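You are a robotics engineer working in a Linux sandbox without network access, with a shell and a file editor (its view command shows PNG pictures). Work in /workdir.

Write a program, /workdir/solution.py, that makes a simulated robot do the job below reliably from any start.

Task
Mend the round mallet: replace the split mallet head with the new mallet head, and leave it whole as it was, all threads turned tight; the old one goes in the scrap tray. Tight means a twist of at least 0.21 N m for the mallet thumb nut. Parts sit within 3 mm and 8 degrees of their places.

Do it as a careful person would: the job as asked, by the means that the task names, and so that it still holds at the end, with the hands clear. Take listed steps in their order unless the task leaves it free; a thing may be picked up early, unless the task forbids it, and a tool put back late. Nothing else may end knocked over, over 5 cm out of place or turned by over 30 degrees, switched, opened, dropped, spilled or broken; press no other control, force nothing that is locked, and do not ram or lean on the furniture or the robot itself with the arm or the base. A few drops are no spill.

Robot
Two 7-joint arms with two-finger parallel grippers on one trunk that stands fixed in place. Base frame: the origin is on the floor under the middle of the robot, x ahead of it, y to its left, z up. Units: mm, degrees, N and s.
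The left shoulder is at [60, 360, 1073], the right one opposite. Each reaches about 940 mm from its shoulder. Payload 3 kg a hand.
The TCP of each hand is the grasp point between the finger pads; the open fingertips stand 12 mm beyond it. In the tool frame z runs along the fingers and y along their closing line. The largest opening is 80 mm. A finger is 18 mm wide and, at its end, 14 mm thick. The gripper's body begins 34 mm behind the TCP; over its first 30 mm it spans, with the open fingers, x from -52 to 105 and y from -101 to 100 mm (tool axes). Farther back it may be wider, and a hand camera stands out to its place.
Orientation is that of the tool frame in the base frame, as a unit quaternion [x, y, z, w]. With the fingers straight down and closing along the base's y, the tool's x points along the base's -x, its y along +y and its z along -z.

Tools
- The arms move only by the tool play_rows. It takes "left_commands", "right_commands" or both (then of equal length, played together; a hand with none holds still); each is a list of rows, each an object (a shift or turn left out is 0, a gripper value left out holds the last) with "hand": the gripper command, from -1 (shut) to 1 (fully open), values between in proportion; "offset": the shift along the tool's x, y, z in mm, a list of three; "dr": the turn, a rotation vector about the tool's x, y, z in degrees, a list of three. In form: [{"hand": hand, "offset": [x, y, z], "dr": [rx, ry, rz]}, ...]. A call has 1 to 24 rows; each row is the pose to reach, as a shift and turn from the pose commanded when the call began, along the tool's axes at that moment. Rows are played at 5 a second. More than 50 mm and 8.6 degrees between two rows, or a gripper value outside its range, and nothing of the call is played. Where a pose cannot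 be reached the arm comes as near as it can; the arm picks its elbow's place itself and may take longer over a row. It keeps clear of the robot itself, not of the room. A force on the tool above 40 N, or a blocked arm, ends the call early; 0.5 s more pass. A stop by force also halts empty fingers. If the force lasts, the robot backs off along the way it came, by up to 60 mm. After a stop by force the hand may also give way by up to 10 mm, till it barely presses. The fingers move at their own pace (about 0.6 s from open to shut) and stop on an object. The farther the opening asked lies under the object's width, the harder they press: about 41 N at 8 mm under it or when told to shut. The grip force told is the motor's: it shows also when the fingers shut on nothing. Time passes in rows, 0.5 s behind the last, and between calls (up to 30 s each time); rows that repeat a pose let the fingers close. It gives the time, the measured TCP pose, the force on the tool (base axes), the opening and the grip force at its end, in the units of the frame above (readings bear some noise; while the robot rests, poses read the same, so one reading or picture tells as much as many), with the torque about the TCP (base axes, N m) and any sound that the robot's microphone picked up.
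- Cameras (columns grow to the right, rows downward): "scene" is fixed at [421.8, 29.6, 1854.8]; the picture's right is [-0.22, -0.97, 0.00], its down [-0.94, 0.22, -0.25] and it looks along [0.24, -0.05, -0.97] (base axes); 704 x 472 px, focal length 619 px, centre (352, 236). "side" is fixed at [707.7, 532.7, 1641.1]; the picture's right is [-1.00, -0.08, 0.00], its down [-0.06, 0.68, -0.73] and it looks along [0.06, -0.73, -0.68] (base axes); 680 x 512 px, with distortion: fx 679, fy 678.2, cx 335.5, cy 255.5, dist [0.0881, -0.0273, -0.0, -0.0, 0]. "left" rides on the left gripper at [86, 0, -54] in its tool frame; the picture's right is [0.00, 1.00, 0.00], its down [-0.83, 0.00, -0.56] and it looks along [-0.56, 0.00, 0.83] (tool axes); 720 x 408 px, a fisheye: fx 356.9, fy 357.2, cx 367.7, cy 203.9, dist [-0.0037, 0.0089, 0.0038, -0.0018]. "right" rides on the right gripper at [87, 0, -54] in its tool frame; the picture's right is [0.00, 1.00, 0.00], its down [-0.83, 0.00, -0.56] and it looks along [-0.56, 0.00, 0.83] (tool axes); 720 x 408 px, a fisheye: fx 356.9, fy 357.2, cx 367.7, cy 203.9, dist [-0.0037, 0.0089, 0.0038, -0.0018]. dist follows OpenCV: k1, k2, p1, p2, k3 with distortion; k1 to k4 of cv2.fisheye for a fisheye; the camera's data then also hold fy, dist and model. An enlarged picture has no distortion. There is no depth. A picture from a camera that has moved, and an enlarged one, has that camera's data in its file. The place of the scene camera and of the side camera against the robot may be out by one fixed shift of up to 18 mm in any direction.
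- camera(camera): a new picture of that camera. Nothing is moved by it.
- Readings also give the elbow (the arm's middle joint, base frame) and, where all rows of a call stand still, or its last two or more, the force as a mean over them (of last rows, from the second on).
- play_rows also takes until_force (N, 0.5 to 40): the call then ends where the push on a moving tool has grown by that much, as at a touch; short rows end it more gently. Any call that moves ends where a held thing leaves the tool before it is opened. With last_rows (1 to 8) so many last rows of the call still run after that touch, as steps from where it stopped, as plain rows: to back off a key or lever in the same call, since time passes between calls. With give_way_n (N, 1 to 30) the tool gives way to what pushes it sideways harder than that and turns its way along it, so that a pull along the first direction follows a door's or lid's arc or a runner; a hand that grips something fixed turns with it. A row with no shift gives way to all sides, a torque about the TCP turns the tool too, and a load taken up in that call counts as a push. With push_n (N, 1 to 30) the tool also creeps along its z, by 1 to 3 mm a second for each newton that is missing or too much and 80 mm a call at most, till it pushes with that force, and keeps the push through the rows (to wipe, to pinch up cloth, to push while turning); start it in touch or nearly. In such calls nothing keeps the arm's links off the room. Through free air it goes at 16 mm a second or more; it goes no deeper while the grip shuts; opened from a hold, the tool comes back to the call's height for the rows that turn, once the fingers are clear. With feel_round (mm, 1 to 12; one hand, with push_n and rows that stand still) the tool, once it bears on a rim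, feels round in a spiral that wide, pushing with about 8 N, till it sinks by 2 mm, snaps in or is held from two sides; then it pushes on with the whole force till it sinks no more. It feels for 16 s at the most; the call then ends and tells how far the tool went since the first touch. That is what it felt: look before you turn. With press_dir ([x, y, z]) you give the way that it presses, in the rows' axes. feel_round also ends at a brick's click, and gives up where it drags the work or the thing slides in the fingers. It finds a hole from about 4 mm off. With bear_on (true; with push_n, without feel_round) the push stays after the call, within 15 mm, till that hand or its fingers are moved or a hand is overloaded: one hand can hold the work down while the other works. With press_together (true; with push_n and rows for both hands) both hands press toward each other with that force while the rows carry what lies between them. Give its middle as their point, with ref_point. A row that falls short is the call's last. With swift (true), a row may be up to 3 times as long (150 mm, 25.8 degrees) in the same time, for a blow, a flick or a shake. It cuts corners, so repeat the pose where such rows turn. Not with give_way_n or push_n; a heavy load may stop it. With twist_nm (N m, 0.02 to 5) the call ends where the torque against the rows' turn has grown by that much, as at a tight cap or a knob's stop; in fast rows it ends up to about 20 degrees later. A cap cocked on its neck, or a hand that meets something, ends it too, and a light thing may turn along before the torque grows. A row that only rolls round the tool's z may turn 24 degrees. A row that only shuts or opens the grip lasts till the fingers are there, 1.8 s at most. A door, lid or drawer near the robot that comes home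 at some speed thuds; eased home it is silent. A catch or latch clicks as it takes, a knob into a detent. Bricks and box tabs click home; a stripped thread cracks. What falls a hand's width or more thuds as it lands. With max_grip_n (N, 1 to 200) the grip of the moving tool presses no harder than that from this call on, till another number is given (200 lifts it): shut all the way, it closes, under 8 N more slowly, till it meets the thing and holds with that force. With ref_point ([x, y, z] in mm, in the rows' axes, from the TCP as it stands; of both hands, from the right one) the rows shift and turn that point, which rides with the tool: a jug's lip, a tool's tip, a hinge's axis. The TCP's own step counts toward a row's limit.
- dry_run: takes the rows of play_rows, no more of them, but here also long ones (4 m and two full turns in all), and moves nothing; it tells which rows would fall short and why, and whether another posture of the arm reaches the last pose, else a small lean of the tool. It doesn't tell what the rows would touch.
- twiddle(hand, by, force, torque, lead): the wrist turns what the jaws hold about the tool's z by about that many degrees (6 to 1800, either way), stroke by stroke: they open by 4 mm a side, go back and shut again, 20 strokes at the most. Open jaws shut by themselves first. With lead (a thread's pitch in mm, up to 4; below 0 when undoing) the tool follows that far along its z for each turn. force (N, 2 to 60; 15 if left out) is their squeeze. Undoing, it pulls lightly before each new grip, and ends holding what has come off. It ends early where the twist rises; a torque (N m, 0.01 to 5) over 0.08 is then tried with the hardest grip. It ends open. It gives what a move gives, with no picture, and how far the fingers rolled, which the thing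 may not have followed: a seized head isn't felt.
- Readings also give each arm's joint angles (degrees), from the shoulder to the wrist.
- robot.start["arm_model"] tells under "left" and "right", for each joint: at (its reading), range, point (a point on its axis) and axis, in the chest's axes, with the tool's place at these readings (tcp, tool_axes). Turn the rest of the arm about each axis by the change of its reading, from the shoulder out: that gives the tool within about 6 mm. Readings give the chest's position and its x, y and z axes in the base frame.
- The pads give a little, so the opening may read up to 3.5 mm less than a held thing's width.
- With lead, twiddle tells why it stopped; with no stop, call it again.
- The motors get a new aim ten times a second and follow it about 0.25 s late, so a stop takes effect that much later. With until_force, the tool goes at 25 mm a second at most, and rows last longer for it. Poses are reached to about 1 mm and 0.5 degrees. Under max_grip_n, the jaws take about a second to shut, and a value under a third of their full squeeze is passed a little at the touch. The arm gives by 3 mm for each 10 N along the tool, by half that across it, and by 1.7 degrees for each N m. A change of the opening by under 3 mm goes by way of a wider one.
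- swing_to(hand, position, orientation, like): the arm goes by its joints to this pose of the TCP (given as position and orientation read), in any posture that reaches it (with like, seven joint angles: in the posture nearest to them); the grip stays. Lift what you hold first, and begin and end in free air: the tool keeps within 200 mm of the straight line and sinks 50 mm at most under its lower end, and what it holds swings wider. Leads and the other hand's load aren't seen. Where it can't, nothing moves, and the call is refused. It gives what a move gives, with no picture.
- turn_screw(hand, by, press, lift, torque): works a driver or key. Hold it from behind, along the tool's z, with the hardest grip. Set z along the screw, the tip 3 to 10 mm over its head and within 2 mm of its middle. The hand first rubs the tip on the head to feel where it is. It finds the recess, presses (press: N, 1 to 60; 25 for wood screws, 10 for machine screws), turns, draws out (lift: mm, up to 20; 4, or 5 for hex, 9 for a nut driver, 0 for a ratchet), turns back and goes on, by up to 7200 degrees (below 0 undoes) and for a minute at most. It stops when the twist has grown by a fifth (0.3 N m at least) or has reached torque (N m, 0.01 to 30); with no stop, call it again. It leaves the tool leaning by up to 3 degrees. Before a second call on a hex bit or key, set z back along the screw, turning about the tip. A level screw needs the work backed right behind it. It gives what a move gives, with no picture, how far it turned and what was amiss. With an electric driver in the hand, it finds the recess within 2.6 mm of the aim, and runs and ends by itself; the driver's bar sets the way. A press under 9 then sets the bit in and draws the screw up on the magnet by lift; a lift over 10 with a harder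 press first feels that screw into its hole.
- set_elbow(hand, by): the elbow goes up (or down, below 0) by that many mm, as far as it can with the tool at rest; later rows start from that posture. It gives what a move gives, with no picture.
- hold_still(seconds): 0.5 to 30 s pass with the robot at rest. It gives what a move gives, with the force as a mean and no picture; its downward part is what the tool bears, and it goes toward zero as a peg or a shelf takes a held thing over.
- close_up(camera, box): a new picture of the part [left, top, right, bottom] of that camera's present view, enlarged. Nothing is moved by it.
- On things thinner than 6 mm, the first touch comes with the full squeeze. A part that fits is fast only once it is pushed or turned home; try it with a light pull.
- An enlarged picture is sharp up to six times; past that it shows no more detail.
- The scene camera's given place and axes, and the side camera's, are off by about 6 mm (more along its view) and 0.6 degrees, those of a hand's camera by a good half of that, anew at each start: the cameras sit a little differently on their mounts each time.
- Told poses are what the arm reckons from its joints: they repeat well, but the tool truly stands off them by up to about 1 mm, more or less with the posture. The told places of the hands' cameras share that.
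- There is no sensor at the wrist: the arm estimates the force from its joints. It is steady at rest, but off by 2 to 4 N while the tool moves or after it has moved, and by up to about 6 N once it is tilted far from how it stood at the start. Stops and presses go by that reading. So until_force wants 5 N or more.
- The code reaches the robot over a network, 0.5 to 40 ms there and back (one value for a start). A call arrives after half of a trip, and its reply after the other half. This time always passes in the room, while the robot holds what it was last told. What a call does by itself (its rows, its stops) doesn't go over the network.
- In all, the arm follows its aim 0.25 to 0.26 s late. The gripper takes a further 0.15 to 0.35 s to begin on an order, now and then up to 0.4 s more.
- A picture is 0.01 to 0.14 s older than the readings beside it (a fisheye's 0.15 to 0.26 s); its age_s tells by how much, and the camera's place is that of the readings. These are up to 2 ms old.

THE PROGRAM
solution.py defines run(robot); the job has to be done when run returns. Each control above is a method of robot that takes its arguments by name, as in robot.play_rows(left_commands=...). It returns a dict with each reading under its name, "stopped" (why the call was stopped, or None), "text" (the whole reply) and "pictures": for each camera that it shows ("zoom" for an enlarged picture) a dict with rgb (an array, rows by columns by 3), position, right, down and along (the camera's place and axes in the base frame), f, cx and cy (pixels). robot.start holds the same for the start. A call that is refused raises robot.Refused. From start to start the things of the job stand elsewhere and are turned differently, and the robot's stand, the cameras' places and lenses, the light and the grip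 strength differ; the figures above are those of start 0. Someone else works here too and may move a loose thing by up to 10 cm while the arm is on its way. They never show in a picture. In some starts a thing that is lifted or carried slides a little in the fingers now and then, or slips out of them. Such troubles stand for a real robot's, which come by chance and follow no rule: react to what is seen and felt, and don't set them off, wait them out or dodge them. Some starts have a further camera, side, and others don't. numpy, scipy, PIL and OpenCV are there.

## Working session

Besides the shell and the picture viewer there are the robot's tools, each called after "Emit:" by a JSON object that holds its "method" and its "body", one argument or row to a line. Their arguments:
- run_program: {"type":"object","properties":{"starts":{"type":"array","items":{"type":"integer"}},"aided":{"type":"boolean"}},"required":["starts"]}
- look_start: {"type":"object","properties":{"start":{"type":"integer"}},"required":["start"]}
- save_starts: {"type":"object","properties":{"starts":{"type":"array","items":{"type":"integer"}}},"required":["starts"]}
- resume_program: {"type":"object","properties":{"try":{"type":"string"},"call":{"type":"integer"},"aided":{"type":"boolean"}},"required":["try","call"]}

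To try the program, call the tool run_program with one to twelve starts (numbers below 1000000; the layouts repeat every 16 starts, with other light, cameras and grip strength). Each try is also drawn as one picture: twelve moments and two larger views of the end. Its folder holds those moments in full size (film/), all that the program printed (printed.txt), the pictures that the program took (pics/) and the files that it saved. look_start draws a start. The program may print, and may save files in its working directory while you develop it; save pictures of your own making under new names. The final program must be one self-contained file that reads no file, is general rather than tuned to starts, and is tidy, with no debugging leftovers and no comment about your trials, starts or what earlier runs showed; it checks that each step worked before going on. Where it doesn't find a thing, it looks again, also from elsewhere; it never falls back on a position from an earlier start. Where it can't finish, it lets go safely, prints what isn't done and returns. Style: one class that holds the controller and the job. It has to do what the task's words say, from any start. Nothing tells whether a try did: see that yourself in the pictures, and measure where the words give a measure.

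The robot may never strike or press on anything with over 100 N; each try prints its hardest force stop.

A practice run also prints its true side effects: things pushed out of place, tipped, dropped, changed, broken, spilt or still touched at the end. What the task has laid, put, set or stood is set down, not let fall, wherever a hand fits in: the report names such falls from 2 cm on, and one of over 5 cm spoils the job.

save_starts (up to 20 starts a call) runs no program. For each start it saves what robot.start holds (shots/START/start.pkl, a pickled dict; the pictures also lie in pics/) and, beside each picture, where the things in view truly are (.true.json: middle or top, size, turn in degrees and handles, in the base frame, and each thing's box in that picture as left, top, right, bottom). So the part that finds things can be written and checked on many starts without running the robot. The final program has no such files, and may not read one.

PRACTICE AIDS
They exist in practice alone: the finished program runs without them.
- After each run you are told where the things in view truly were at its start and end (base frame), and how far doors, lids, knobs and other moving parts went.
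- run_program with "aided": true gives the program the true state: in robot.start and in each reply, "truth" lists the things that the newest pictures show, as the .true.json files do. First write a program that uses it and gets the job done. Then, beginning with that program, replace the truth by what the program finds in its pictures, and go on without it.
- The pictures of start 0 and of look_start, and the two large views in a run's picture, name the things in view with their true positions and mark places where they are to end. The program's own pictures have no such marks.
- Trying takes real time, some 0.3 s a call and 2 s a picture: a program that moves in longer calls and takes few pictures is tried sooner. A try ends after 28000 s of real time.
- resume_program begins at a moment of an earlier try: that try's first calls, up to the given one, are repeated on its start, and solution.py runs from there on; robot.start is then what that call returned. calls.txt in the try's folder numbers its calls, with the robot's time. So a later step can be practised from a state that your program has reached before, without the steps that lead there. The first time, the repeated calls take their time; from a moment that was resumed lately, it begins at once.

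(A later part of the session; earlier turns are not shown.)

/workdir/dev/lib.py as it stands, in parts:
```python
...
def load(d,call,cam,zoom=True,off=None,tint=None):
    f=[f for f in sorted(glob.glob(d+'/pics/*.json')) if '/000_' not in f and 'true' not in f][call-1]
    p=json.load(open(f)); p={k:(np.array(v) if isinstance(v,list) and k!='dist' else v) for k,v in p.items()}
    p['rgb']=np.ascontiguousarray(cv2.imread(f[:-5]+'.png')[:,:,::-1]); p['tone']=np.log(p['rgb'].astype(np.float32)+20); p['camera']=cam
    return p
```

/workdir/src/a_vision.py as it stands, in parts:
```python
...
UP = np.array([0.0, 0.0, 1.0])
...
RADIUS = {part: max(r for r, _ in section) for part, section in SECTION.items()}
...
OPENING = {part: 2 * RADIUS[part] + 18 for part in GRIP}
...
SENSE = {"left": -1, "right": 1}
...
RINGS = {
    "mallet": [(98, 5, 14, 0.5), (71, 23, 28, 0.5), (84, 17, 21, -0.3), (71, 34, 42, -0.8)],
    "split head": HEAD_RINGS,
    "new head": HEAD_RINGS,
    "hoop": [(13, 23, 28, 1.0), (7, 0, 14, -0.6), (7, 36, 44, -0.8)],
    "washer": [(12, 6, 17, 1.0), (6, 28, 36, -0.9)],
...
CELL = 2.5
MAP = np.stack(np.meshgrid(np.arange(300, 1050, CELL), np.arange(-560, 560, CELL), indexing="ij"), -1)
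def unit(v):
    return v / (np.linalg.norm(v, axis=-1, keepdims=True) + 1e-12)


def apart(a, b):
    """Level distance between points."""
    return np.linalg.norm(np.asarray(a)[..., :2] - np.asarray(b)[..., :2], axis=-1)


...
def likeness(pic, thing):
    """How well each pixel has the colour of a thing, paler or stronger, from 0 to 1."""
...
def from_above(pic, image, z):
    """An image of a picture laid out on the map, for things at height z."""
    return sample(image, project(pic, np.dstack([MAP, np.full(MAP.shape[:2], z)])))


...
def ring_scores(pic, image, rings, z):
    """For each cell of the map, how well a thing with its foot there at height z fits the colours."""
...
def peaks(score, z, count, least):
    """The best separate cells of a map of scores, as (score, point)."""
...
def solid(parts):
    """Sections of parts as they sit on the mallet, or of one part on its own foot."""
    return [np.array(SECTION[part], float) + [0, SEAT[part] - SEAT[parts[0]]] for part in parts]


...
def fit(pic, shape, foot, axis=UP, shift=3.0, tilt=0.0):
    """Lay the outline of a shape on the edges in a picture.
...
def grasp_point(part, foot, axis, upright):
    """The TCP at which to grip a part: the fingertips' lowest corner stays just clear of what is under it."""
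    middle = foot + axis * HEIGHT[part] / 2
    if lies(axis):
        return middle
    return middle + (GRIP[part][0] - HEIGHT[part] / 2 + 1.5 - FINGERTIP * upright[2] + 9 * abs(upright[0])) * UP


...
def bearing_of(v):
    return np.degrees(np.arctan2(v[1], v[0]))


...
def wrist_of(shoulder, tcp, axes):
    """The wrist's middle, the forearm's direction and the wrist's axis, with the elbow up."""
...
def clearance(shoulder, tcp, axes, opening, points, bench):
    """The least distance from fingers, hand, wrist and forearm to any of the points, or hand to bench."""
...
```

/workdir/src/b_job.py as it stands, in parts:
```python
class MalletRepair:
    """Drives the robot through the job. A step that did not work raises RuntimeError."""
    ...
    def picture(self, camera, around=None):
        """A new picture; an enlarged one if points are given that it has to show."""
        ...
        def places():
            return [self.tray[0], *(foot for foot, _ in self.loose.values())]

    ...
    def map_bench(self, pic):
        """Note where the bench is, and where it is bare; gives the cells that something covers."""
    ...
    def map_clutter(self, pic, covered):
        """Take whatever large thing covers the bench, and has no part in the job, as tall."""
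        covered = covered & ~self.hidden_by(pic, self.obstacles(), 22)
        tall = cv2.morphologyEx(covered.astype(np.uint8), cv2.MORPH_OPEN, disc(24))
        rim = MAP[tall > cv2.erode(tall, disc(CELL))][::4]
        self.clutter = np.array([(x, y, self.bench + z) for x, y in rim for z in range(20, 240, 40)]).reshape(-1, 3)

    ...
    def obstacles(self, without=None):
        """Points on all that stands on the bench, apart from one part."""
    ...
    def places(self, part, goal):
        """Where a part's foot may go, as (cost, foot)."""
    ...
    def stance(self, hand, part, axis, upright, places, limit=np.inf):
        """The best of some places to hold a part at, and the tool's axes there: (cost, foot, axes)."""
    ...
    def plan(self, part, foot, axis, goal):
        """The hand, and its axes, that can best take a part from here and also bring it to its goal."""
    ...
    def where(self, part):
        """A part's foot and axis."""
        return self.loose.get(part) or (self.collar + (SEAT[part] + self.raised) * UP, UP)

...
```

```bash
cd /workdir && sed -n 420,845p src/b_job.py
```

```text
    def places(self, part, goal):
        """Where a part's foot may go, as (cost, foot)."""
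        if goal == "mallet":
            return [(0, self.collar + SEAT[part] * UP)]
        if goal == "tray":
            floor = self.tray[0] + TRAY_FLOOR * UP
            return [(0, floor)] + [(8, foot) for foot in ring(floor, 12, 8)]
        cells, room = MAP[::10, ::10].reshape(-1, 2), self.room[::10, ::10].ravel()
        space = np.minimum(room, cdist(cells, self.obstacles(part)[:, :2]).min(1)) - RADIUS[part]
        cost = 0.04 * apart(cells, self.collar) + 0.8 * np.maximum(65 - space, 0)
        return [(cost[k], np.append(cells[k], self.bench)) for k in np.argsort(cost) if space[k] > 25]

    def stance(self, hand, part, axis, upright, places, limit=np.inf):
        """The best of some places to hold a part at, and the tool's axes there: (cost, foot, axes)."""
        shoulder, best = self.shoulder[hand], (limit, None, None)
        points, present = self.obstacles(part), self.state[hand + "_joint angles"][6]
        for place_cost, foot in places:
            at_mallet = apart(foot, self.collar) < 10
            tcp, bearing = grasp_point(part, foot, axis, upright), bearing_of(foot - shoulder)
            hover = np.append(tcp[:2], self.collar[2] + 145 + GRIP[part][0]) if at_mallet else tcp + 50 * UP
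            if place_cost >= best[0] or np.linalg.norm(tcp - shoulder) > FULL_STRETCH + WRIST_OFFSET + TOOL_LENGTH:
                continue
            near, joints = points[apart(points, tcp) < 350], EASY_ROLLS
            if lies(axis):
                joint = (SENSE[hand] * (bearing - bearing_of(axis)) - ROLL_RANGE[0]) % 360 + ROLL_RANGE[0]
                joints = [joint] if joint < ROLL_RANGE[1] and abs(upright[0]) < 0.3 else []
            for cost, joint in sorted((place_cost + 0.03 * (abs(j - present) + abs(j + 40)), j) for j in joints):
                if cost >= best[0]:
                    break
                axes = tool_axes(bearing - SENSE[hand] * joint, upright)
                stretch = np.linalg.norm(wrist_of(shoulder, hover, axes)[0] - shoulder)
                cost += 0.4 * max(stretch - 665, 0) if stretch < FULL_STRETCH else np.inf
                if cost < best[0] and not at_mallet:
                    gap = clearance(shoulder, tcp, axes, OPENING[part], near, self.bench)
                    cost += max(28 - gap, 0) + 4 * max(12 - gap, 0) if gap > 1 else np.inf
                if cost < best[0]:
                    best = (cost, foot, axes)
        return best

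    def plan(self, part, foot, axis, goal):
        """The hand, and its axes, that can best take a part from here and also bring it to its goal."""
        places, best = self.places(part, goal), (np.inf, None, None)
        for lean in (0, -8, 8, -15, 15, -22, 22, -30, 30):
            upright = rotation([0, -lean, 0]) @ -UP
            for hand in SENSE:
                cost = 0.8 * abs(lean) + 8 * (hand != self.hand) + 6 * (hand not in self.touched)
                cost, _, axes = self.stance(hand, part, axis, upright, [(cost, foot)], best[0])
                if axes is not None and axis[2] > 0.6:
                    cost += self.stance(hand, part, UP, upright, places, min(best[0] - cost + 1, 200))[0]
                if cost < best[0]:
                    best = (cost, hand, axes)
        if best[1] is None:
            raise RuntimeError(f"no hand can get at the {part}")
        return best[1:]

    # Handling the parts

    def where(self, part):
        """A part's foot and axis."""
        return self.loose.get(part) or (self.collar + (SEAT[part] + self.raised) * UP, UP)

    def approach(self, part, goal):
        """Bring an open hand over a part, and see that the part is where the hand is aimed."""
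        for _ in range(6):
            foot, axis = self.where(part)
            hand, axes = self.plan(part, foot, axis, goal)
            if axis[2] < 0.6 and other_hand(hand) not in self.touched:
                self.use(other_hand(hand))
            self.use(hand)
            self.travel(grasp_point(part, foot, axis, UP @ axes), axes, opening=OPENING[part])
            if not self.elbow_is_up():
                self.retreat()
            elif part in self.mounted:
                if self.see_top(part):
                    return
                break
            elif not self.look_round():
                self.go(grasp_point(part, *self.where(part), UP @ axes) + 42 * UP, axes, step=20)
                if not self.see_loose(hand, part, under(part, *self.where(part))):
                    self.missed += apart(MAP, foot) < 25
                    break
                if apart(self.where(part)[0], foot) < 6 and self.where(part)[1] @ axis > 0.98:
                    return
        raise RuntimeError(f"the {part} is not where it was")

    def pick(self, part, goal):
        self.approach(part, goal)
        foot, axis = self.where(part)
        axes = self.pose()[1]
        tcp = grasp_point(part, foot, axis, UP @ axes)
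        self.go(tcp + 28 * UP if part in self.loose else np.append(tcp[:2], self.collar[2] + 116), axes)
        self.reach(tcp, axes)
        self.grip(0)
        if part in self.loose:
            self.take_up(part, foot, axis)
        elif not self.lift_off(part):
            raise RuntimeError(f"the {part} sticks to the handle")

    def lift_off(self, part):
        """Lift the gripped top part a little; puts it back and gives False if the mallet comes along."""
        tcp, axes = self.pose()
        lift = HEIGHT[part] / 2
        self.go(tcp + lift * UP, step=lift / 3, within=4)
        pic = self.mallet_picture()
        stayed, came = (fit(pic, solid(self.mounted[:-1]), self.collar + z * UP, shift=1.5) for z in (0, lift - 1))
        if (came if came[2] > stayed[2] + 0.06 else stayed)[0][2] > self.collar[2] + lift / 2:
            self.feel_to(tcp, axes)
            return False
        self.take_up(part, self.where(part)[0] + self.pose()[0] - tcp, UP)
        return True

    def take_up(self, part, foot, axis):
        """Note that the shut fingers hold a part in this pose."""
        if not self.holds(part):
            raise RuntimeError(f"the fingers did not get the {part}")
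        tcp, axes = self.pose()
        self.load = (part, (foot - tcp) @ axes, axis @ axes)
        self.forget(part)
        self.lost, self.missed[:] = None, 0

    def forget(self, part):
        self.loose.pop(part, None)
        if part in self.mounted:
            self.mounted.remove(part)
            self.raised = 0.0

    def hand_over(self):
        """Pass a load that is held by its side or its foot to the other hand, which takes it by its top."""
        giver, taker, part = self.hand, other_hand(self.hand), self.load[0]
        across = np.array([0, np.sign(self.shoulder[taker][1]), 0])
        meeting = np.array([self.collar[0] + 50, 0, self.collar[2] + 250])
        self.travel(meeting - 40 * across, tool_axes(bearing_of(across)))
        upright_pose = self.pose()
        axes = frame(-UP, across)
        axes = turn_between(axes @ self.load[2], across) @ axes
        try:
            self.go(meeting - axes @ self.load[1], axes)
            self.see_load(self.picture(giver, column(meeting - 45 * UP, HEIGHT[part] + 20, 90)))
            self.take_over(taker, -UP if "head" in part else np.array([-1.0, 0, 0]))
        finally:
            tcp, axes = upright_pose
            self.go(tcp, axes if self.hand == giver else tool_axes(0), within=20)

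    def take_over(self, taker, camera_side):
        """Grip what the hand at work holds out; whichever hand then is empty goes to its rest pose."""
        giver, load = self.hand, self.load
        tcp, axes = self.pose()
        part, foot, axis = load[0], tcp + axes @ load[1], axes @ load[2]
        tcp, axes = foot + (GRIP[part][0] + 1.5 + FINGERTIP) * axis, frame(camera_side, -axis)
        self.hand, self.load = taker, None
        try:
            self.go(tcp + 110 * axis, axes, opening=OPENING[part])
            self.go(tcp + 30 * axis, axes, step=20)
            self.reach(tcp, axes)
            self.grip(0)
            self.take_up(part, foot, axis)
        finally:
            self.hand, holder = (giver, taker) if self.load else (taker, giver)
            self.load = self.load or load
            self.grip(OPENING[part])
            tcp, axes = self.pose()
            self.go(tcp - 80 * axes[:, 2], within=20, step=20)
            self.go(*self.rest_pose(), within=20)
            self.hand = holder

    def holding_at(self, foot):
        """The pose near the present one that has the load upright with its foot here."""
        axes = self.pose()[1]
        axes = turn_between(axes @ self.load[2], UP) @ axes
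        return foot - axes @ self.load[1], axes

    def carry(self, goal):
        """Bring the load over the best place at its goal; gives that place."""
        part, foot, upright = self.load
        for _ in range(4):
            _, place, axes = self.stance(self.hand, part, UP, upright, self.places(part, goal))
            if place is None:
                raise RuntimeError(f"the {part} cannot be brought to the {goal}")
            self.travel(place - axes @ foot, axes)
            if goal == "mallet":
                return place
            if not self.look_round():
                return place if goal == "bench" else min(
                    (spot for _, spot in self.places(part, goal)), key=lambda spot: apart(spot, place))
        raise RuntimeError("things do not stay in their places")

    def let_go(self):
        part, self.load = self.load[0], None
        self.grip(OPENING[part])

    def set_down(self, goal):
        """Stand the load on the bench or in the tray."""
        part, place = self.load[0], self.carry(goal)
        self.go(*self.holding_at(place + 45 * UP), step=20)
        self.see_load(self.picture(self.hand, column(place + 42 * UP, RADIUS[part] + 10, HEIGHT[part] + 6)))
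        self.go(*self.holding_at(place + 35 * UP))
        met = self.feel_to(*self.holding_at(place - 8 * UP))
        if met is None or met > 14:
            self.room[apart(MAP, place) < 40] = 0
            if goal == "tray":
                self.retreat()
                self.spot_tray(self.picture("scene"))
            raise RuntimeError(f"the {part} does not come to stand in its place")
        self.let_go()
        self.loose[part] = (place, UP)
        self.go(self.pose()[0] + 42 * UP, step=20)
        if not self.see_loose(self.hand, part, place) or goal == "tray" and not self.in_tray(self.loose[part][0]):
            raise RuntimeError(f"the {part} does not stand where it was put")

    def line_up(self):
        """Hold the load upright over the stud and measure both; gives the collar as the stud's tip has it."""
        for _ in range(3):
            self.go(*self.holding_at(self.collar + (HEIGHT["handle"] + 24) * UP))
            pic = self.mallet_picture()
            self.see_load(pic)
            if (self.pose()[1] @ self.load[2])[2] > np.cos(np.radians(1.5)):
                break
        if self.load[0] != "new head":
            self.collar = self.see_mallet(pic)
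        if self.load[0] in ("washer", "nut"):
            return fit(pic, STUD_TIP, self.collar, shift=(1, 1, 0))[0]
        return self.collar

    def slide_on(self):
        """Slide the load down the handle: to its seat, or the nut to where the thread begins."""
        part = self.load[0]
        lift = THREAD if part == "nut" else 0.0
        self.carry("mallet")
        for ahead, aside in AIMS:
            aim = self.line_up() + rotation(bearing_of(-self.pose()[1][:, 0]) * UP) @ [ahead, aside, 0]
            for gap in (14, 5):
                self.go(*self.holding_at(aim + (HEIGHT["handle"] + gap) * UP))
            if (self.feel_to(*self.holding_at(aim + (SEAT[part] + lift - 4) * UP)) or 0) < 7.5:
                break
            self.rise()
        else:
            raise RuntimeError(f"the {part} catches on its way down")
        self.let_go()
        self.mounted.append(part)
        self.raised = lift
        self.rise()
        if not self.see_top(part) or abs(self.raised - lift) > 2:
            raise RuntimeError(f"the {part} does not sit as it should")

    def recover(self, part):
        """After a step that failed: get clear, and find the part again unless it is still held."""
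        if self.load and self.holds():
            return self.rise()
        self.load = None
        if self.hand:
            self.grip(min(80, max(OPENING[part], self.reading("gripper_width"))))
            self.rise()
        if part in self.mounted or self.hand and apart(self.pose()[0], self.collar) < 100:
            self.over_mallet()
            if self.see_top(part, range(0, HEIGHT["handle"] - SEAT[part] + 4, 5)):
                self.loose.pop(part, None)
                return
        self.forget(part)
        self.lost = part
        self.survey(part)

    def transfer(self, part, goal):
        """Bring a part to the bench, the tray or the mallet, trying again after a mishap."""
        def attempt():
            if part == "nut" and part in self.mounted:
                self.unscrew()
            elif not self.load:
                self.pick(part, goal)
            if self.load[2][2] > -0.7:
                self.hand_over()
            if self.stance(self.hand, part, UP, self.load[2], self.places(part, goal))[1] is None:
                self.set_down("bench")
                self.pick(part, goal)
            if goal == "mallet":
                self.slide_on()
            else:
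                self.set_down(goal)

        self.persist(attempt, lambda: self.recover(part), tries=6)

    @staticmethod
    def persist(attempt, recover, tries):
        for _ in range(tries - 1):
            try:
                return attempt()
            except RuntimeError as mishap:
                print(f"Trying again: {mishap}.")
                recover()
        return attempt()

    # The thread

    def face_nut(self):
        self.over_mallet()
        if not self.see_top("nut"):
            raise RuntimeError("the nut is not seen on the mallet")

    def grasp_nut(self, joint):
        """Put the open fingers round the nut, with the last joint at this angle."""
        self.roll(self.roll_to(joint), opening=40)
        tcp = grasp_point("nut", *self.where("nut"), -UP)
        axes = tool_axes(bearing_of(-self.pose()[1][:, 0]))
        if self.pose()[0][2] > tcp[2] + 10:
            self.go(tcp + 20 * UP, axes)
            self.reach(tcp, axes)
        else:
            self.go(tcp, axes)

    def stroke(self, way, **options):
        """Take a new hold and turn the nut as far as the wrist goes: way 1 tightens, -1 undoes."""
        begin, end = ROLL_RANGE[::way * SENSE[self.hand]]
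        self.grasp_nut(begin)
        angle = self.roll_to(end)
        stopped = self.roll(angle, opening=0, press=1.2 if way > 0 else 0, **options)
        if not self.holds("nut"):
            raise RuntimeError("the fingers do not hold the nut")
        self.raised = np.clip(self.raised - (angle - self.roll_to(end)) / 360 * PITCH, 0, THREAD)
        return stopped

    def unscrew(self):
        """Turn the nut off its thread; ends holding it."""
        self.face_nut()
        needed = int((THREAD - self.raised) / PITCH * 360 / np.ptp(ROLL_RANGE)) + 1
        for count in range(1, needed + 8):
            self.stroke(-1)
            if count >= needed and self.lift_off("nut"):
                return
        raise RuntimeError("the nut does not come off")

    def bears_twist(self, twist):
        """Take a new hold and turn the nut slowly; gives whether the twist rises that far."""
        self.grasp_nut(np.mean(ROLL_RANGE))
        self.grip(0)
        return bool(self.roll(33, step=1.5, twist_nm=twist))

    def tighten(self):
        """Run the nut down and turn it tight."""
        self.face_nut()
        tight = any(self.stroke(1, twist_nm=RUN_DOWN_TWIST) and any(map(self.bears_twist, TIGHT_TWISTS))
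                    for _ in range(14))
        self.grip(48)
        self.rise()
        if not self.see_top("nut", range(0, 10, 3)) or self.raised > 1.5:
            raise RuntimeError("the nut does not sit on the washer")
        if not tight:
            raise RuntimeError("the nut does not get tight")

    def fasten(self):
        """Screw the nut on; if it runs wrong, it is taken off and put on anew."""
        def attempt():
            self.transfer("nut", "mallet")
            self.tighten()

        self.persist(attempt, lambda: self.recover("nut"), tries=3)

    # The job

    def find_mallet(self):
        for hand in SENSE:
            self.switch_to(hand)
        for pic in self.views():
            self.collar = self.spot_mallet(pic, self.shoulder["left"][2] + np.arange(-260, 40, 30))
            if self.collar is not None:
                break
        else:
            raise RuntimeError("the mallet is nowhere to be seen")
        first_sight = self.collar
        self.use()
        if pic["camera"] == "scene":
            self.offset["scene"] += self.collar - first_sight

    def find_others(self):
        self.park()
        scene = self.picture("scene")
        covered = self.map_bench(scene)
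        self.survey("tray")
        self.survey("new head")
        self.map_clutter(scene, covered)

    def check_tray(self):
        """See that the split head still stands in the tray, and put it back if not."""
        self.survey("split head")
        self.spot_tray(self.picture("scene"))
        if not self.in_tray(self.loose["split head"][0]):
            self.transfer("split head", "tray")

    def put_aside(self):
        """Stand what is still held on the bench, or else on whatever is under it, and open the hand."""
        if self.load and self.holds():
            with suppress(RuntimeError):
                self.set_down("bench")
        if self.load and self.holds():
            with suppress(RuntimeError):
                self.feel_to(*self.holding_at(np.append(self.pose()[0][:2], self.bench - 8)), step=4)
        if self.load:
            self.let_go()
        elif self.hand:
            self.grip(max(self.reading("gripper_width"), 62))

    def mend(self):
        steps = [("find the mallet", partial(self.persist, self.find_mallet, self.park, 3)),
                 ("find the tray and the new head", partial(self.persist, self.find_others, self.park, 2))]
        steps += [(f"take the {part} off", partial(self.transfer, part, "bench")) for part in ("nut", "washer", "hoop")]
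        steps += [("put the split head in the tray", partial(self.transfer, "split head", "tray"))]
        steps += [(f"put the {part} on", partial(self.transfer, part, "mallet")) for part in ("new head", "hoop", "washer")]
        steps += [("screw the nut tight", self.fasten), ("check the tray", self.check_tray)]
        try:
            while steps:
                steps[0][1]()
                steps.pop(0)
            print("Done: the mallet has its new head and a tight nut, and the split head is in the tray.")
        except (RuntimeError, self.robot.Refused) as trouble:
            print(f"Stopped: {trouble}. Not done: {', '.join(name for name, _ in steps)}.")
            with suppress(RuntimeError, self.robot.Refused):
                self.put_aside()
        with suppress(RuntimeError, self.robot.Refused):
            self.park()


def run(robot):
    MalletRepair(robot).mend()
```

```bash
cd /workdir && cat src/z_trace.py build.sh dev/ed.py dev/lib.py dev/p1.py; ls dev runs; nproc
```

```text
# ---- development trace
import time as _time, functools as _ft
_log = open("trace.txt", "w"); _n = [0]; _job = [None]; _depth = [0]
np.set_printoptions(precision=1, suppress=True, linewidth=250)
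def _p(*a):
    print("%6.1f" % _job[0].state["time_s"], " " * _depth[0], *a, file=_log, flush=True)
def _s(v):
    if isinstance(v, dict): return "pic"
    if isinstance(v, np.ndarray): return str(v) if v.size < 4 else ("yaw%.0f/lean%.1f" % (bearing_of(-v[:, 0]), np.degrees(np.arccos(min(1, -v[2, 2])))) if v.shape == (3, 3) else "arr")
    if isinstance(v, (tuple, list)): return "(" + ",".join(_s(x) for x in v[:4]) + ")"
    return "%.2f" % v if isinstance(v, float) else str(v)
_fit = fit
def fit(pic, shape, foot, axis=UP, shift=3.0, tilt=0.0):
    f, a, e = _fit(pic, shape, foot, axis, shift, tilt)
    _p("fit#%d" % pic["n"], len(shape), f, "d", f - foot, *(("tilt", np.degrees(a[:2])) if tilt else ()), "e%.2f" % e)
    im = pic.setdefault("draw", pic["rgb"][:, :, ::-1].copy()); A = turn_between(UP, a)
    for u in project(pic, f + outline(shape, (pic["position"] - f) @ A)[0][:, 2] @ A.T):
        if np.abs(u).max() < 5000: cv2.circle(im, (int(u[0]), int(u[1])), 2, (0, 255, 0), -1)
    cv2.imwrite("f%03d.jpg" % pic["n"], im, [1, 80])
    return f, a, e
def _wrap(name):
    old = getattr(MalletRepair, name)
    def new(self, *a, **k):
        _job[0] = self; _p(">", name, *map(_s, a)); _depth[0] += 1; t = _time.process_time()
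        try: r = old(self, *a, **k)
        except Exception as e:
            _p("!!", name, repr(e)); raise
        finally: _depth[0] -= 1
        if r is not None: _p("<", name, _s(r), *(["cpu%.1f" % (_time.process_time() - t)] if _time.process_time() - t > 1 else []))
        return r
    setattr(MalletRepair, name, new)
for _m in "calibrate spot_mallet see_top look_round plan pick carry set_down slide_on recover transfer unscrew lift_off check_tray put_aside tighten bears_twist survey feel_to hand_over see_loose".split(): _wrap(_m)
_see_top = MalletRepair.see_top
def _st(self, *a, **k):
    r = _see_top(self, *a, **k); _p("   raised %.2f" % self.raised, "collar", self.collar); return r
MalletRepair.see_top = _st
_play = MalletRepair.play
def _play2(self, rows, opening=None, **k):
    _job[0] = self; r = _play(self, rows, opening, **k); st = self.state; h = self.hand
    extra = [l[:140] for l in st["text"].split("\n") if not l.startswith(("left", "right", "chest", "time_s", "stops so", "hardest", "stopped in row")) or l.startswith("stopped") and "as was asked" not in l]
    if k or r or extra or len(rows) == 1 and opening is not None or abs(st[h + "_joint angles"][2]) > 40:
        _p(" play", h[0], len(rows), k or "", np.array(st[h + "_position"]), "F", np.array(st[h + "_force"]), "Tz", st[h + "_torque"][2], "w", st[h + "_gripper_width"], "g", st[h + "_finger_force"], "q", np.round(st[h + "_joint angles"]).astype(int), extra or "")
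    return r
MalletRepair.play = _play2
class _Spy:
    def __init__(s, r): s.r = r; s.truth = None; s.calls = 0
    def __getattr__(s, n):
        f = getattr(s.r, n)
        if n not in ("camera", "close_up", "play_rows"): return f
        def g(**k):
            rep = f(**k); s.calls += 1
            if n != "play_rows": s.truth = rep.get("truth")
            return rep
        return g
_pic = MalletRepair.picture
def _pic2(self, camera, around=None):
    _job[0] = self; p = _pic(self, camera, around); _n[0] += 1; p["n"] = _n[0]
    T = [(t["name"][:3] + t["name"].split()[-1][:3], t["centre"][:2], t["foot_top_z"][0], *([t["tilt"]] if t["tilt"] else [])) for t in self.robot.truth or [] if any(w in t["name"] for w in ("head", "hoop", "washer", "nut", "handle")) and "foot_top_z" in t]
    _p("pic#%d" % _n[0], "call", self.robot.calls, camera, "zoom" if around is not None else "wide", str(T).replace(".0", "").replace("'", "").replace(", ", ",") if T and around is not None else "")
    if around is None: cv2.imwrite("f%03d.jpg" % _n[0], p["rgb"][:, :, ::-1], [1, 85])
    return p
MalletRepair.picture = _pic2
_run = run
def run(robot):
    try: _run(_Spy(robot))
    except Exception as e:
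        import traceback; traceback.print_exc(file=_log); print("CRASH", repr(e))
    j = _job[0]
    _p("END", {k: v for k, v in j.offset.items()}, j.collar, j.loose, j.tray)
#!/bin/bash
cd /workdir
if [ "$1" = final ]; then cat src/a_vision.py src/b_job.py > solution.py; else cat src/a_vision.py src/b_job.py src/z_trace.py > solution.py; fi
python -c "import ast;ast.parse(open('/workdir/solution.py').read())"
import re
class Ed:
    def __init__(s,p): s.p=p; s.s=open(p).read()
    def rep(s,a,b,n=1):
        assert s.s.count(a)>=1 and (n==0 or s.s.count(a)==n), (s.s.count(a), a)
        s.s=s.s.replace(a,b)
    def method(s,name,new):
        m=re.search(r"(    @staticmethod\n)?    def %s\(.*?(?=\n\n    def |\n\n    @|\n\n    # |\n\n\ndef )"%name,s.s,re.S)
        assert m,name
        s.s=s.s[:m.start()]+new.strip("\n")+s.s[m.end():] if new else s.s[:m.start()-2]+s.s[m.end():]
    def func(s,name,new):
        m=re.search(r"^def %s\(.*?(?=\n\n\n|\n\Z)"%name,s.s,re.S|re.M)
        assert m,name
        s.s=s.s[:m.start()]+new.strip("\n")+s.s[m.end():]
    def save(s): open(s.p,'w').write(s.s)
import sys,glob,json,re
exec(open('/workdir/src/a_vision.py').read())
np.set_printoptions(precision=1,suppress=True,linewidth=200)
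def offsets(d):
    end=open(d+'/trace.txt').read().split('\n')[-2]
    return {c:np.array([float(v) for v in re.search(c+r"': array\(\[(.*?)\]",end).group(1).split(',')]) for c in ('left','right','scene')}
def load(d,call,cam,zoom=True,off=None,tint=None):
    f=[f for f in sorted(glob.glob(d+'/pics/*.json')) if '/000_' not in f and 'true' not in f][call-1]
    p=json.load(open(f)); p={k:(np.array(v) if isinstance(v,list) and k!='dist' else v) for k,v in p.items()}
    p['rgb']=np.ascontiguousarray(cv2.imread(f[:-5]+'.png')[:,:,::-1]); p['tone']=np.log(p['rgb'].astype(np.float32)+20); p['camera']=cam
    return p
import sys,time,pickle,json
src=open('src/a_vision.py').read()+open('src/b_job.py').read(); exec(src)
np.set_printoptions(precision=0,suppress=True)
class R: pass
ims=[]
for k in map(int,sys.argv[1:]):
    d=f'shots/{k}'; st=pickle.load(open(d+'/start.pkl','rb')); r=R(); r.start=st
    r.camera=lambda camera:{'pictures':st['pictures']}
    T={t['name']:t for c in st['pictures'] for t in json.load(open(f'{d}/pics/000_{c}.true.json'))['things']}
    j=MalletRepair(r); j.collar=np.array(T['mallet thumb nut']['centre'])-91*UP; j.bench=850.
    j.loose['new head']=np.array(T['new mallet head']['centre'])-36*UP; j.tray=(np.array(T['mallet scrap']['top'])-4*UP,T['mallet scrap']['yaw'])
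    p=j.picture('scene'); br=likeness(p,'nut'); C=max((x for z in range(840,1100,40) for x in peaks(ring_scores(p,br,RINGS['mallet'],z),z,1,0.15)),key=lambda c:c[0])[1]
    ray=unit(C+99*UP-p['position']); C=C+ray*(966-C[2])/ray[2]; C=fit(p,solid(j.mounted),C,shift=(4,4,1))[0]; j.offset['scene']=j.collar-C; p=j.picture('scene')
    j.map_clutter(p,j.map_bench(p))
    j.hand=min(SENSE,key=lambda s:apart(j.shoulder[s],j.collar)); j.calibrated={j.hand}
    im=np.clip(from_above(p,p['rgb'][:,:,::-1].copy(),850.),0,255); im[j.room<1]//=2
    cell=lambda q:tuple(int(v) for v in((q[:2]-MAP[0,0])/CELL)[::-1])
    for q in j.clutter: cv2.circle(im,cell(q),1,(0,0,255),-1)
    out=[]; t=time.time()
    for part,goal in [('nut','bench'),('washer','bench'),('hoop','bench'),('split head','tray'),('new head','mallet'),('hoop','mallet'),('washer','mallet'),('nut','mallet')]:
        foot=j.loose[part] if goal=='mallet' else j.collar+SEAT[part]*UP
        try: h,axes=j.plan(part,foot,goal)
        except RuntimeError as e: out.append(str(e)); break
        j.hand=h; j.calibrated.add(h); up=UP@axes
        if goal!='mallet':
            j.mounted.remove(part); c,foot,axes=j.stance(h,part,up,j.places(part,goal))
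        tcp=j.grasp_point(part,foot,up); gap=clearance(j.shoulder[h],tcp,axes,GRIP[part][1]+18,j.obstacles(part))
        out.append('%s:%s l%d y%d g%d s%d'%(part[:2],h[0],np.degrees(np.arcsin(up[0])).round(),bearing_of(-axes[:,0]),gap,np.linalg.norm(wrist_of(j.shoulder[h],tcp,axes)[0]-j.shoulder[h])))
        if goal=='mallet': j.loose.pop(part); j.mounted.append(part)
        else: j.loose[part]=foot; cv2.circle(im,cell(foot),int(RADIUS[part]/CELL),(0,255,0),1)
    print(k,' | '.join(out[:5]+[o[:4] for o in out[5:]]),'%.1fs'%(time.time()-t)); ims.append(im[::-1,::-1])
while len(ims)%4: ims.append(0*ims[0])
cv2.imwrite('dev/o.png',np.vstack([np.hstack(ims[i:i+4]) for i in range(0,len(ims),4)]))
dev:
arm.py
base.py
c1.py
cam.py
data.py
ed.py
lib.py
m_left0.png
m_left1.png
m_right0.png
m_right1.png
m_scene0.png
m_scene1.png
m_side0.png
m_side1.png
mont.py
o.png
p1.py
psheet.py
s1.py
s2.py
sheet.py
t1.py
t2.py
t2b.py
t3.py
t4.py
t5.py
top.py
v1.py
v2.py
v3.py
vis.py
x1.py
x2.py
x3.py
x4.py
x5.py

runs:
002_start0
003_start0
004_start0
005_start0
005_start16
006_start0
006_start2
006_start3
006_start4
006_start5
006_start6
006_start7
006_start8
008_start0
008_start14
008_start16
008_start2
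009_start0
009_start14
009_start16
009_start2
010_start14
011_start0
011_start17
011_start18
011_start21
011_start23
011_start24
011_start26
011_start28
012_start17
013_start17
2
```

```bash
cd /workdir && cat > dev/p1.py <<'EOF'
import sys,time,pickle,json
src=open('src/a_vision.py').read()+open('src/b_job.py').read(); exec(src)
np.set_printoptions(precision=0,suppress=True)
class R: pass
def setup(k):
    d=f'shots/{k}'; st=pickle.load(open(d+'/start.pkl','rb')); r=R(); r.start=st
    r.camera=lambda camera:{'pictures':st['pictures']}
    T={t['name']:t for c in st['pictures'] for t in json.load(open(f'{d}/pics/000_{c}.true.json'))['things']}
    j=MalletRepair(r); j.collar=np.array(T['mallet thumb nut']['centre'])-91*UP; j.bench=850.
    j.loose['new head']=(np.array(T['new mallet head']['centre'])-36*UP,UP); j.tray=(np.array(T['mallet scrap']['top'])-4*UP,T['mallet scrap']['yaw'])
    p=j.picture('scene'); br=likeness(p,'nut'); C=max((x for z in range(840,1100,40) for x in peaks(ring_scores(p,br,RINGS['mallet'],z),z,1,0.15)),key=lambda c:c[0])[1]
    ray=unit(C+99*UP-p['position']); C=C+ray*(966-C[2])/ray[2]; C=fit(p,solid(j.mounted),C,shift=(4,4,1))[0]; j.offset['scene']=j.collar-C; p=j.picture('scene')
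    j.map_clutter(p,j.map_bench(p))
    j.hand=min(SENSE,key=lambda s:apart(j.shoulder[s],j.collar)); j.touched={j.hand:966}
    return j,p
if __name__=='__main__':
  ims=[]
  for k in map(int,sys.argv[1:]):
    j,p=setup(k)
    im=np.clip(from_above(p,p['rgb'][:,:,::-1].copy(),850.),0,255); im[j.room<1]//=2
    cell=lambda q:tuple(int(v) for v in((q[:2]-MAP[0,0])/CELL)[::-1])
    for q in j.clutter: cv2.circle(im,cell(q),1,(0,0,255),-1)
    out=[]; t=time.time()
    for part,goal in [('nut','bench'),('washer','bench'),('hoop','bench'),('split head','tray'),('new head','mallet'),('hoop','mallet'),('washer','mallet'),('nut','mallet')]:
        foot,axis=j.where(part)
        try: h,axes=j.plan(part,foot,axis,goal)
        except RuntimeError as e: out.append(str(e)); break
        j.hand=h; j.touched[h]=966; up=UP@axes
        if goal!='mallet':
            j.mounted.remove(part); c,foot,axes=j.stance(h,part,UP,up,j.places(part,goal))
        tcp=grasp_point(part,foot,UP,up); gap=clearance(j.shoulder[h],tcp,axes,OPENING[part],j.obstacles(part),850.)
        out.append('%s:%s l%d y%d g%d s%d'%(part[:2],h[0],np.degrees(np.arcsin(up[0])).round(),bearing_of(-axes[:,0]),gap,np.linalg.norm(wrist_of(j.shoulder[h],tcp,axes)[0]-j.shoulder[h])))
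        if goal=='mallet': j.loose.pop(part); j.mounted.append(part)
        else: j.loose[part]=(foot,UP); cv2.circle(im,cell(foot),int(RADIUS[part]/CELL),(0,255,0),1)
    print(k,' | '.join(out[:5]+[o[:4] for o in out[5:]]),'%.1fs'%(time.time()-t)); ims.append(im[::-1,::-1])
  while len(ims)%4: ims.append(0*ims[0])
  cv2.imwrite('dev/o.png',np.vstack([np.hstack(ims[i:i+4]) for i in range(0,len(ims),4)]))
EOF
python dev/p1.py $(seq 0 15)
```

```text
0 nu:r l0 y75 g25 s472 | wa:l l0 y176 g36 s667 | ho:l l0 y-49 g33 s486 | sp:r l-8 y170 g33 s666 | ne:r l8 y80 g19 s651 | ho:r | wa:l | nu:r 2.1s
1 nu:r l0 y56 g29 s667 | wa:r l0 y74 g26 s520 | ho:r l0 y145 g22 s588 | sp:r l-30 y64 g23 s696 | ne:r l-30 y-11 g28 s659 | ho:r | wa:r | nu:r 2.4s
2 nu:r l0 y85 g26 s461 | wa:r l0 y71 g41 s631 | ho:l l-8 y-44 g31 s653 | sp:r l-8 y7 g33 s663 | ne:r l0 y57 g40 s690 | ho:l | wa:r | nu:r 3.2s
3 nu:r l0 y67 g22 s441 | wa:l l0 y-51 g39 s439 | ho:l l0 y-44 g35 s392 | sp:r l0 y53 g30 s632 | ne:l l0 y-53 g38 s570 | ho:l | wa:l | nu:r 1.1s
4 nu:r l0 y100 g30 s461 | wa:r l0 y78 g47 s648 | ho:r l8 y122 g27 s667 | sp:r l0 y33 g33 s645 | ne:l l-8 y-68 g33 s519 | ho:l | wa:l | nu:r 1.2s
5 nu:r l-8 y67 g26 s423 | wa:l l0 y-2 g35 s636 | ho:l l0 y-61 g27 s423 | sp:r l0 y159 g25 s609 | ne:l l0 y-55 g36 s492 | ho:l | wa:l | nu:r 1.6s
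6 nu:r l0 y85 g26 s461 | wa:r l0 y36 g17 s556 | ho:l l-8 y-44 g29 s653 | sp:r l-8 y7 g33 s663 | ne:r l-8 y26 g36 s699 | ho:l | wa:r | nu:r 5.6s
7 nu:r l0 y49 g24 s432 | wa:l l0 y-57 g40 s437 | ho:l l0 y-99 g17 s560 | sp:l l-8 y-34 g34 s658 | ne:r l0 y50 g35 s576 | ho:l | wa:l | nu:r 2.6s
8 nu:r l0 y-15 g34 s665 | wa:l l-8 y-44 g34 s653 | ho:l l0 y-57 g33 s465 | sp:r l-8 y20 g31 s689 | ne:l l-8 y-71 g35 s594 | ho:l | wa:l | nu:l 2.0s
9 nu:r l0 y82 g24 s441 | wa:l l0 y-85 g28 s482 | ho:l l0 y-56 g30 s403 | sp:l l0 y178 g17 s659 | ne:l l0 y-48 g34 s623 | ho:l | wa:l | nu:r 1.4s
10 nu:l l0 y-66 g35 s439 | wa:l l0 y-41 g38 s386 | ho:l l0 y-61 g26 s525 | sp:l l0 y-7 g33 s676 | ne:l l-8 y-163 g13 s597 | ho:l | wa:l | nu:l 0.4s
11 nu:l l0 y-47 g32 s478 | wa:l l0 y-82 g40 s658 | ho:l l0 y-37 g33 s456 | sp:r l-15 y55 g27 s647 | ne:l l0 y-33 g44 s628 | ho:l | wa:l | nu:l 1.1s
12 nu:r l0 y13 g17 s648 | wa:l l0 y-27 g47 s677 | ho:l l0 y-67 g29 s682 | sp:r l-8 y54 g34 s651 | ne:l l-8 y-47 g49 s658 | ho:l | wa:l | nu:r 2.2s
13 nu:r l0 y75 g27 s472 | wa:l l0 y-38 g29 s639 | ho:l l-8 y-44 g34 s653 | sp:r l-8 y11 g33 s671 | ne:r l0 y22 g15 s672 | ho:l | wa:l | nu:r 1.7s
14 nu:l l0 y-56 g32 s641 | wa:l l0 y-33 g33 s653 | ho:l l-8 y-11 g29 s677 | sp:r l-30 y24 g33 s669 | ne:r l-15 y62 g41 s540 | ho:l | wa:l | nu:l 1.4s
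15 nu:l l0 y-30 g28 s653 | wa:l l0 y-41 g26 s404 | ho:l l-8 y-53 g29 s691 | sp:l l-8 y-14 g29 s671 | ne:l l0 y-88 g35 s512 | ho:l | wa:l | nu:l 1.2s
```

Emit:
{"method": "run_program", "body": {
  "starts": [0,24,1,9],
  "aided": true
}}

```text
start 0: the program ran to its end; ended at 485 s after 249 calls; force stops 0; side effects: none; picture: runs/014_start0/film.png
truly, at the start (base frame, mm): new mallet head middle [644.0, 53.0, 886.0], turned 139.0 degrees; brass hoop middle [615.0, -80.0, 1031.0], turned -90.0 degrees; crown washer middle [615.0, -80.0, 1044.0], turned -90.0 degrees; mallet thumb nut middle [615.0, -80.0, 1057.0], turned -90.0 degrees; split mallet head middle [615.0, -80.0, 1002.0], turned -90.0 degrees; mallet scrap top [738.0, -103.0, 854.0], turned -140.0 degrees; mallet handle middle [615.0, -80.0, 961.0], turned -90.0 degrees
truly, at the end (base frame, mm): new mallet head middle [615.0, -80.0, 1002.0], turned 129.0 degrees; brass hoop middle [615.0, -79.0, 1031.0], turned -91.0 degrees; crown washer middle [615.0, -80.0, 1044.0], turned -91.0 degrees; mallet thumb nut middle [615.0, -80.0, 1057.0], turned 2.0 degrees; split mallet head middle [753.0, -102.0, 890.0], turned -66.0 degrees; mallet scrap top [738.0, -103.0, 854.0], turned -140.0 degrees
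Done: the mallet has its new head and a tight nut, and the split head is in the tray.

start 24: the program ran to its end; ended at 311 s after 180 calls; force stops 0; side effects: none; picture: runs/014_start24/film.png
truly, at the start (base frame, mm): new mallet head middle [686.0, 48.0, 886.0], turned -82.0 degrees; brass hoop middle [615.0, -80.0, 1031.0], turned -90.0 degrees; crown washer middle [615.0, -80.0, 1044.0], turned -90.0 degrees; mallet thumb nut middle [615.0, -80.0, 1057.0], turned -90.0 degrees; split mallet head middle [615.0, -80.0, 1002.0], turned -90.0 degrees; mallet scrap top [826.0, -81.0, 854.0], turned 20.0 degrees; mallet handle middle [615.0, -80.0, 961.0], turned -90.0 degrees
truly, at the end (base frame, mm): new mallet head middle [686.0, 48.0, 886.0], turned -82.0 degrees; brass hoop middle [801.0, 240.0, 857.0], turned -59.0 degrees; crown washer middle [601.0, 216.0, 856.0], turned -64.0 degrees; mallet thumb nut middle [601.0, 116.0, 857.0], turned 103.0 degrees; split mallet head middle [685.0, 307.0, 886.0], turned -48.0 degrees; mallet scrap top [826.0, -81.0, 854.0], turned 20.0 degrees
Trying again: stopped in row 8 (right hand): the held thing left the tool; the commanded pose is now the measured one.
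Trying again: the split head cannot be brought to the tray.
Trying again: the split head cannot be brought to the tray.
Trying again: stopped in row 9 (left hand): the held thing left the tool; the commanded pose is now the measured one.
Trying again: no hand can get at the split head.
Trying again: no hand can get at the split head.
Stopped: no hand can get at the split head. Not done: put the split head in the tray, put the new head on, put the hoop on, put the washer on, screw the nut tight, check the tray.

start 1: the program ran to its end; ended at 569 s after 285 calls; force stops 0; side effects: none; picture: runs/014_start1/film.png
truly, at the start (base frame, mm): new mallet head middle [732.0, 90.0, 886.0], turned 161.0 degrees; brass hoop middle [665.0, -80.0, 1031.0], turned -90.0 degrees; crown washer middle [665.0, -80.0, 1044.0], turned -90.0 degrees; mallet thumb nut middle [665.0, -80.0, 1057.0], turned -90.0 degrees; split mallet head middle [665.0, -80.0, 1002.0], turned -90.0 degrees; mallet scrap top [867.0, -65.0, 854.0], turned 91.0 degrees; mallet handle middle [665.0, -80.0, 961.0], turned -90.0 degrees
truly, at the end (base frame, mm): new mallet head middle [665.0, -80.0, 1002.0], turned 160.0 degrees; brass hoop middle [665.0, -80.0, 1031.0], turned -90.0 degrees; crown washer middle [665.0, -80.0, 1044.0], turned -77.0 degrees; mallet thumb nut middle [665.0, -80.0, 1057.0], turned 65.0 degrees; split mallet head middle [865.0, -74.0, 890.0], turned -80.0 degrees; mallet scrap top [867.0, -65.0, 854.0], turned 91.0 degrees
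Trying again: the washer is not where it was.
Trying again: the washer is not where it was.
Done: the mallet has its new head and a tight nut, and the split head is in the tray.

start 9: the program ran to its end; ended at 455 s after 251 calls; force stops 0; side effects: none; picture: runs/014_start9/film.png
truly, at the start (base frame, mm): new mallet head middle [732.0, 135.0, 886.0], turned 167.0 degrees; brass hoop middle [565.0, -30.0, 1031.0], turned -90.0 degrees; crown washer middle [565.0, -30.0, 1044.0], turned -90.0 degrees; mallet thumb nut middle [565.0, -30.0, 1057.0], turned -90.0 degrees; split mallet head middle [565.0, -30.0, 1002.0], turned -90.0 degrees; mallet scrap top [694.0, -30.0, 854.0], turned -156.0 degrees; mallet handle middle [565.0, -30.0, 961.0], turned -90.0 degrees
truly, at the end (base frame, mm): new mallet head middle [565.0, -30.0, 1002.0], turned 145.0 degrees; brass hoop middle [565.0, -30.0, 1031.0], turned -90.0 degrees; crown washer middle [565.0, -29.0, 1044.0], turned -79.0 degrees; mallet thumb nut middle [565.0, -30.0, 1057.0], turned 17.0 degrees; split mallet head middle [700.0, -30.0, 890.0], turned -113.0 degrees; mallet scrap top [694.0, -30.0, 854.0], turned -156.0 degrees
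truly, parts that move: right side bench drawer slides from 0 (shut) to 385 (open) mm: 0 at the start, 0 to 0 on the way, 0 at the end
Done: the mallet has its new head and a tight nut, and the split head is in the tray.
```

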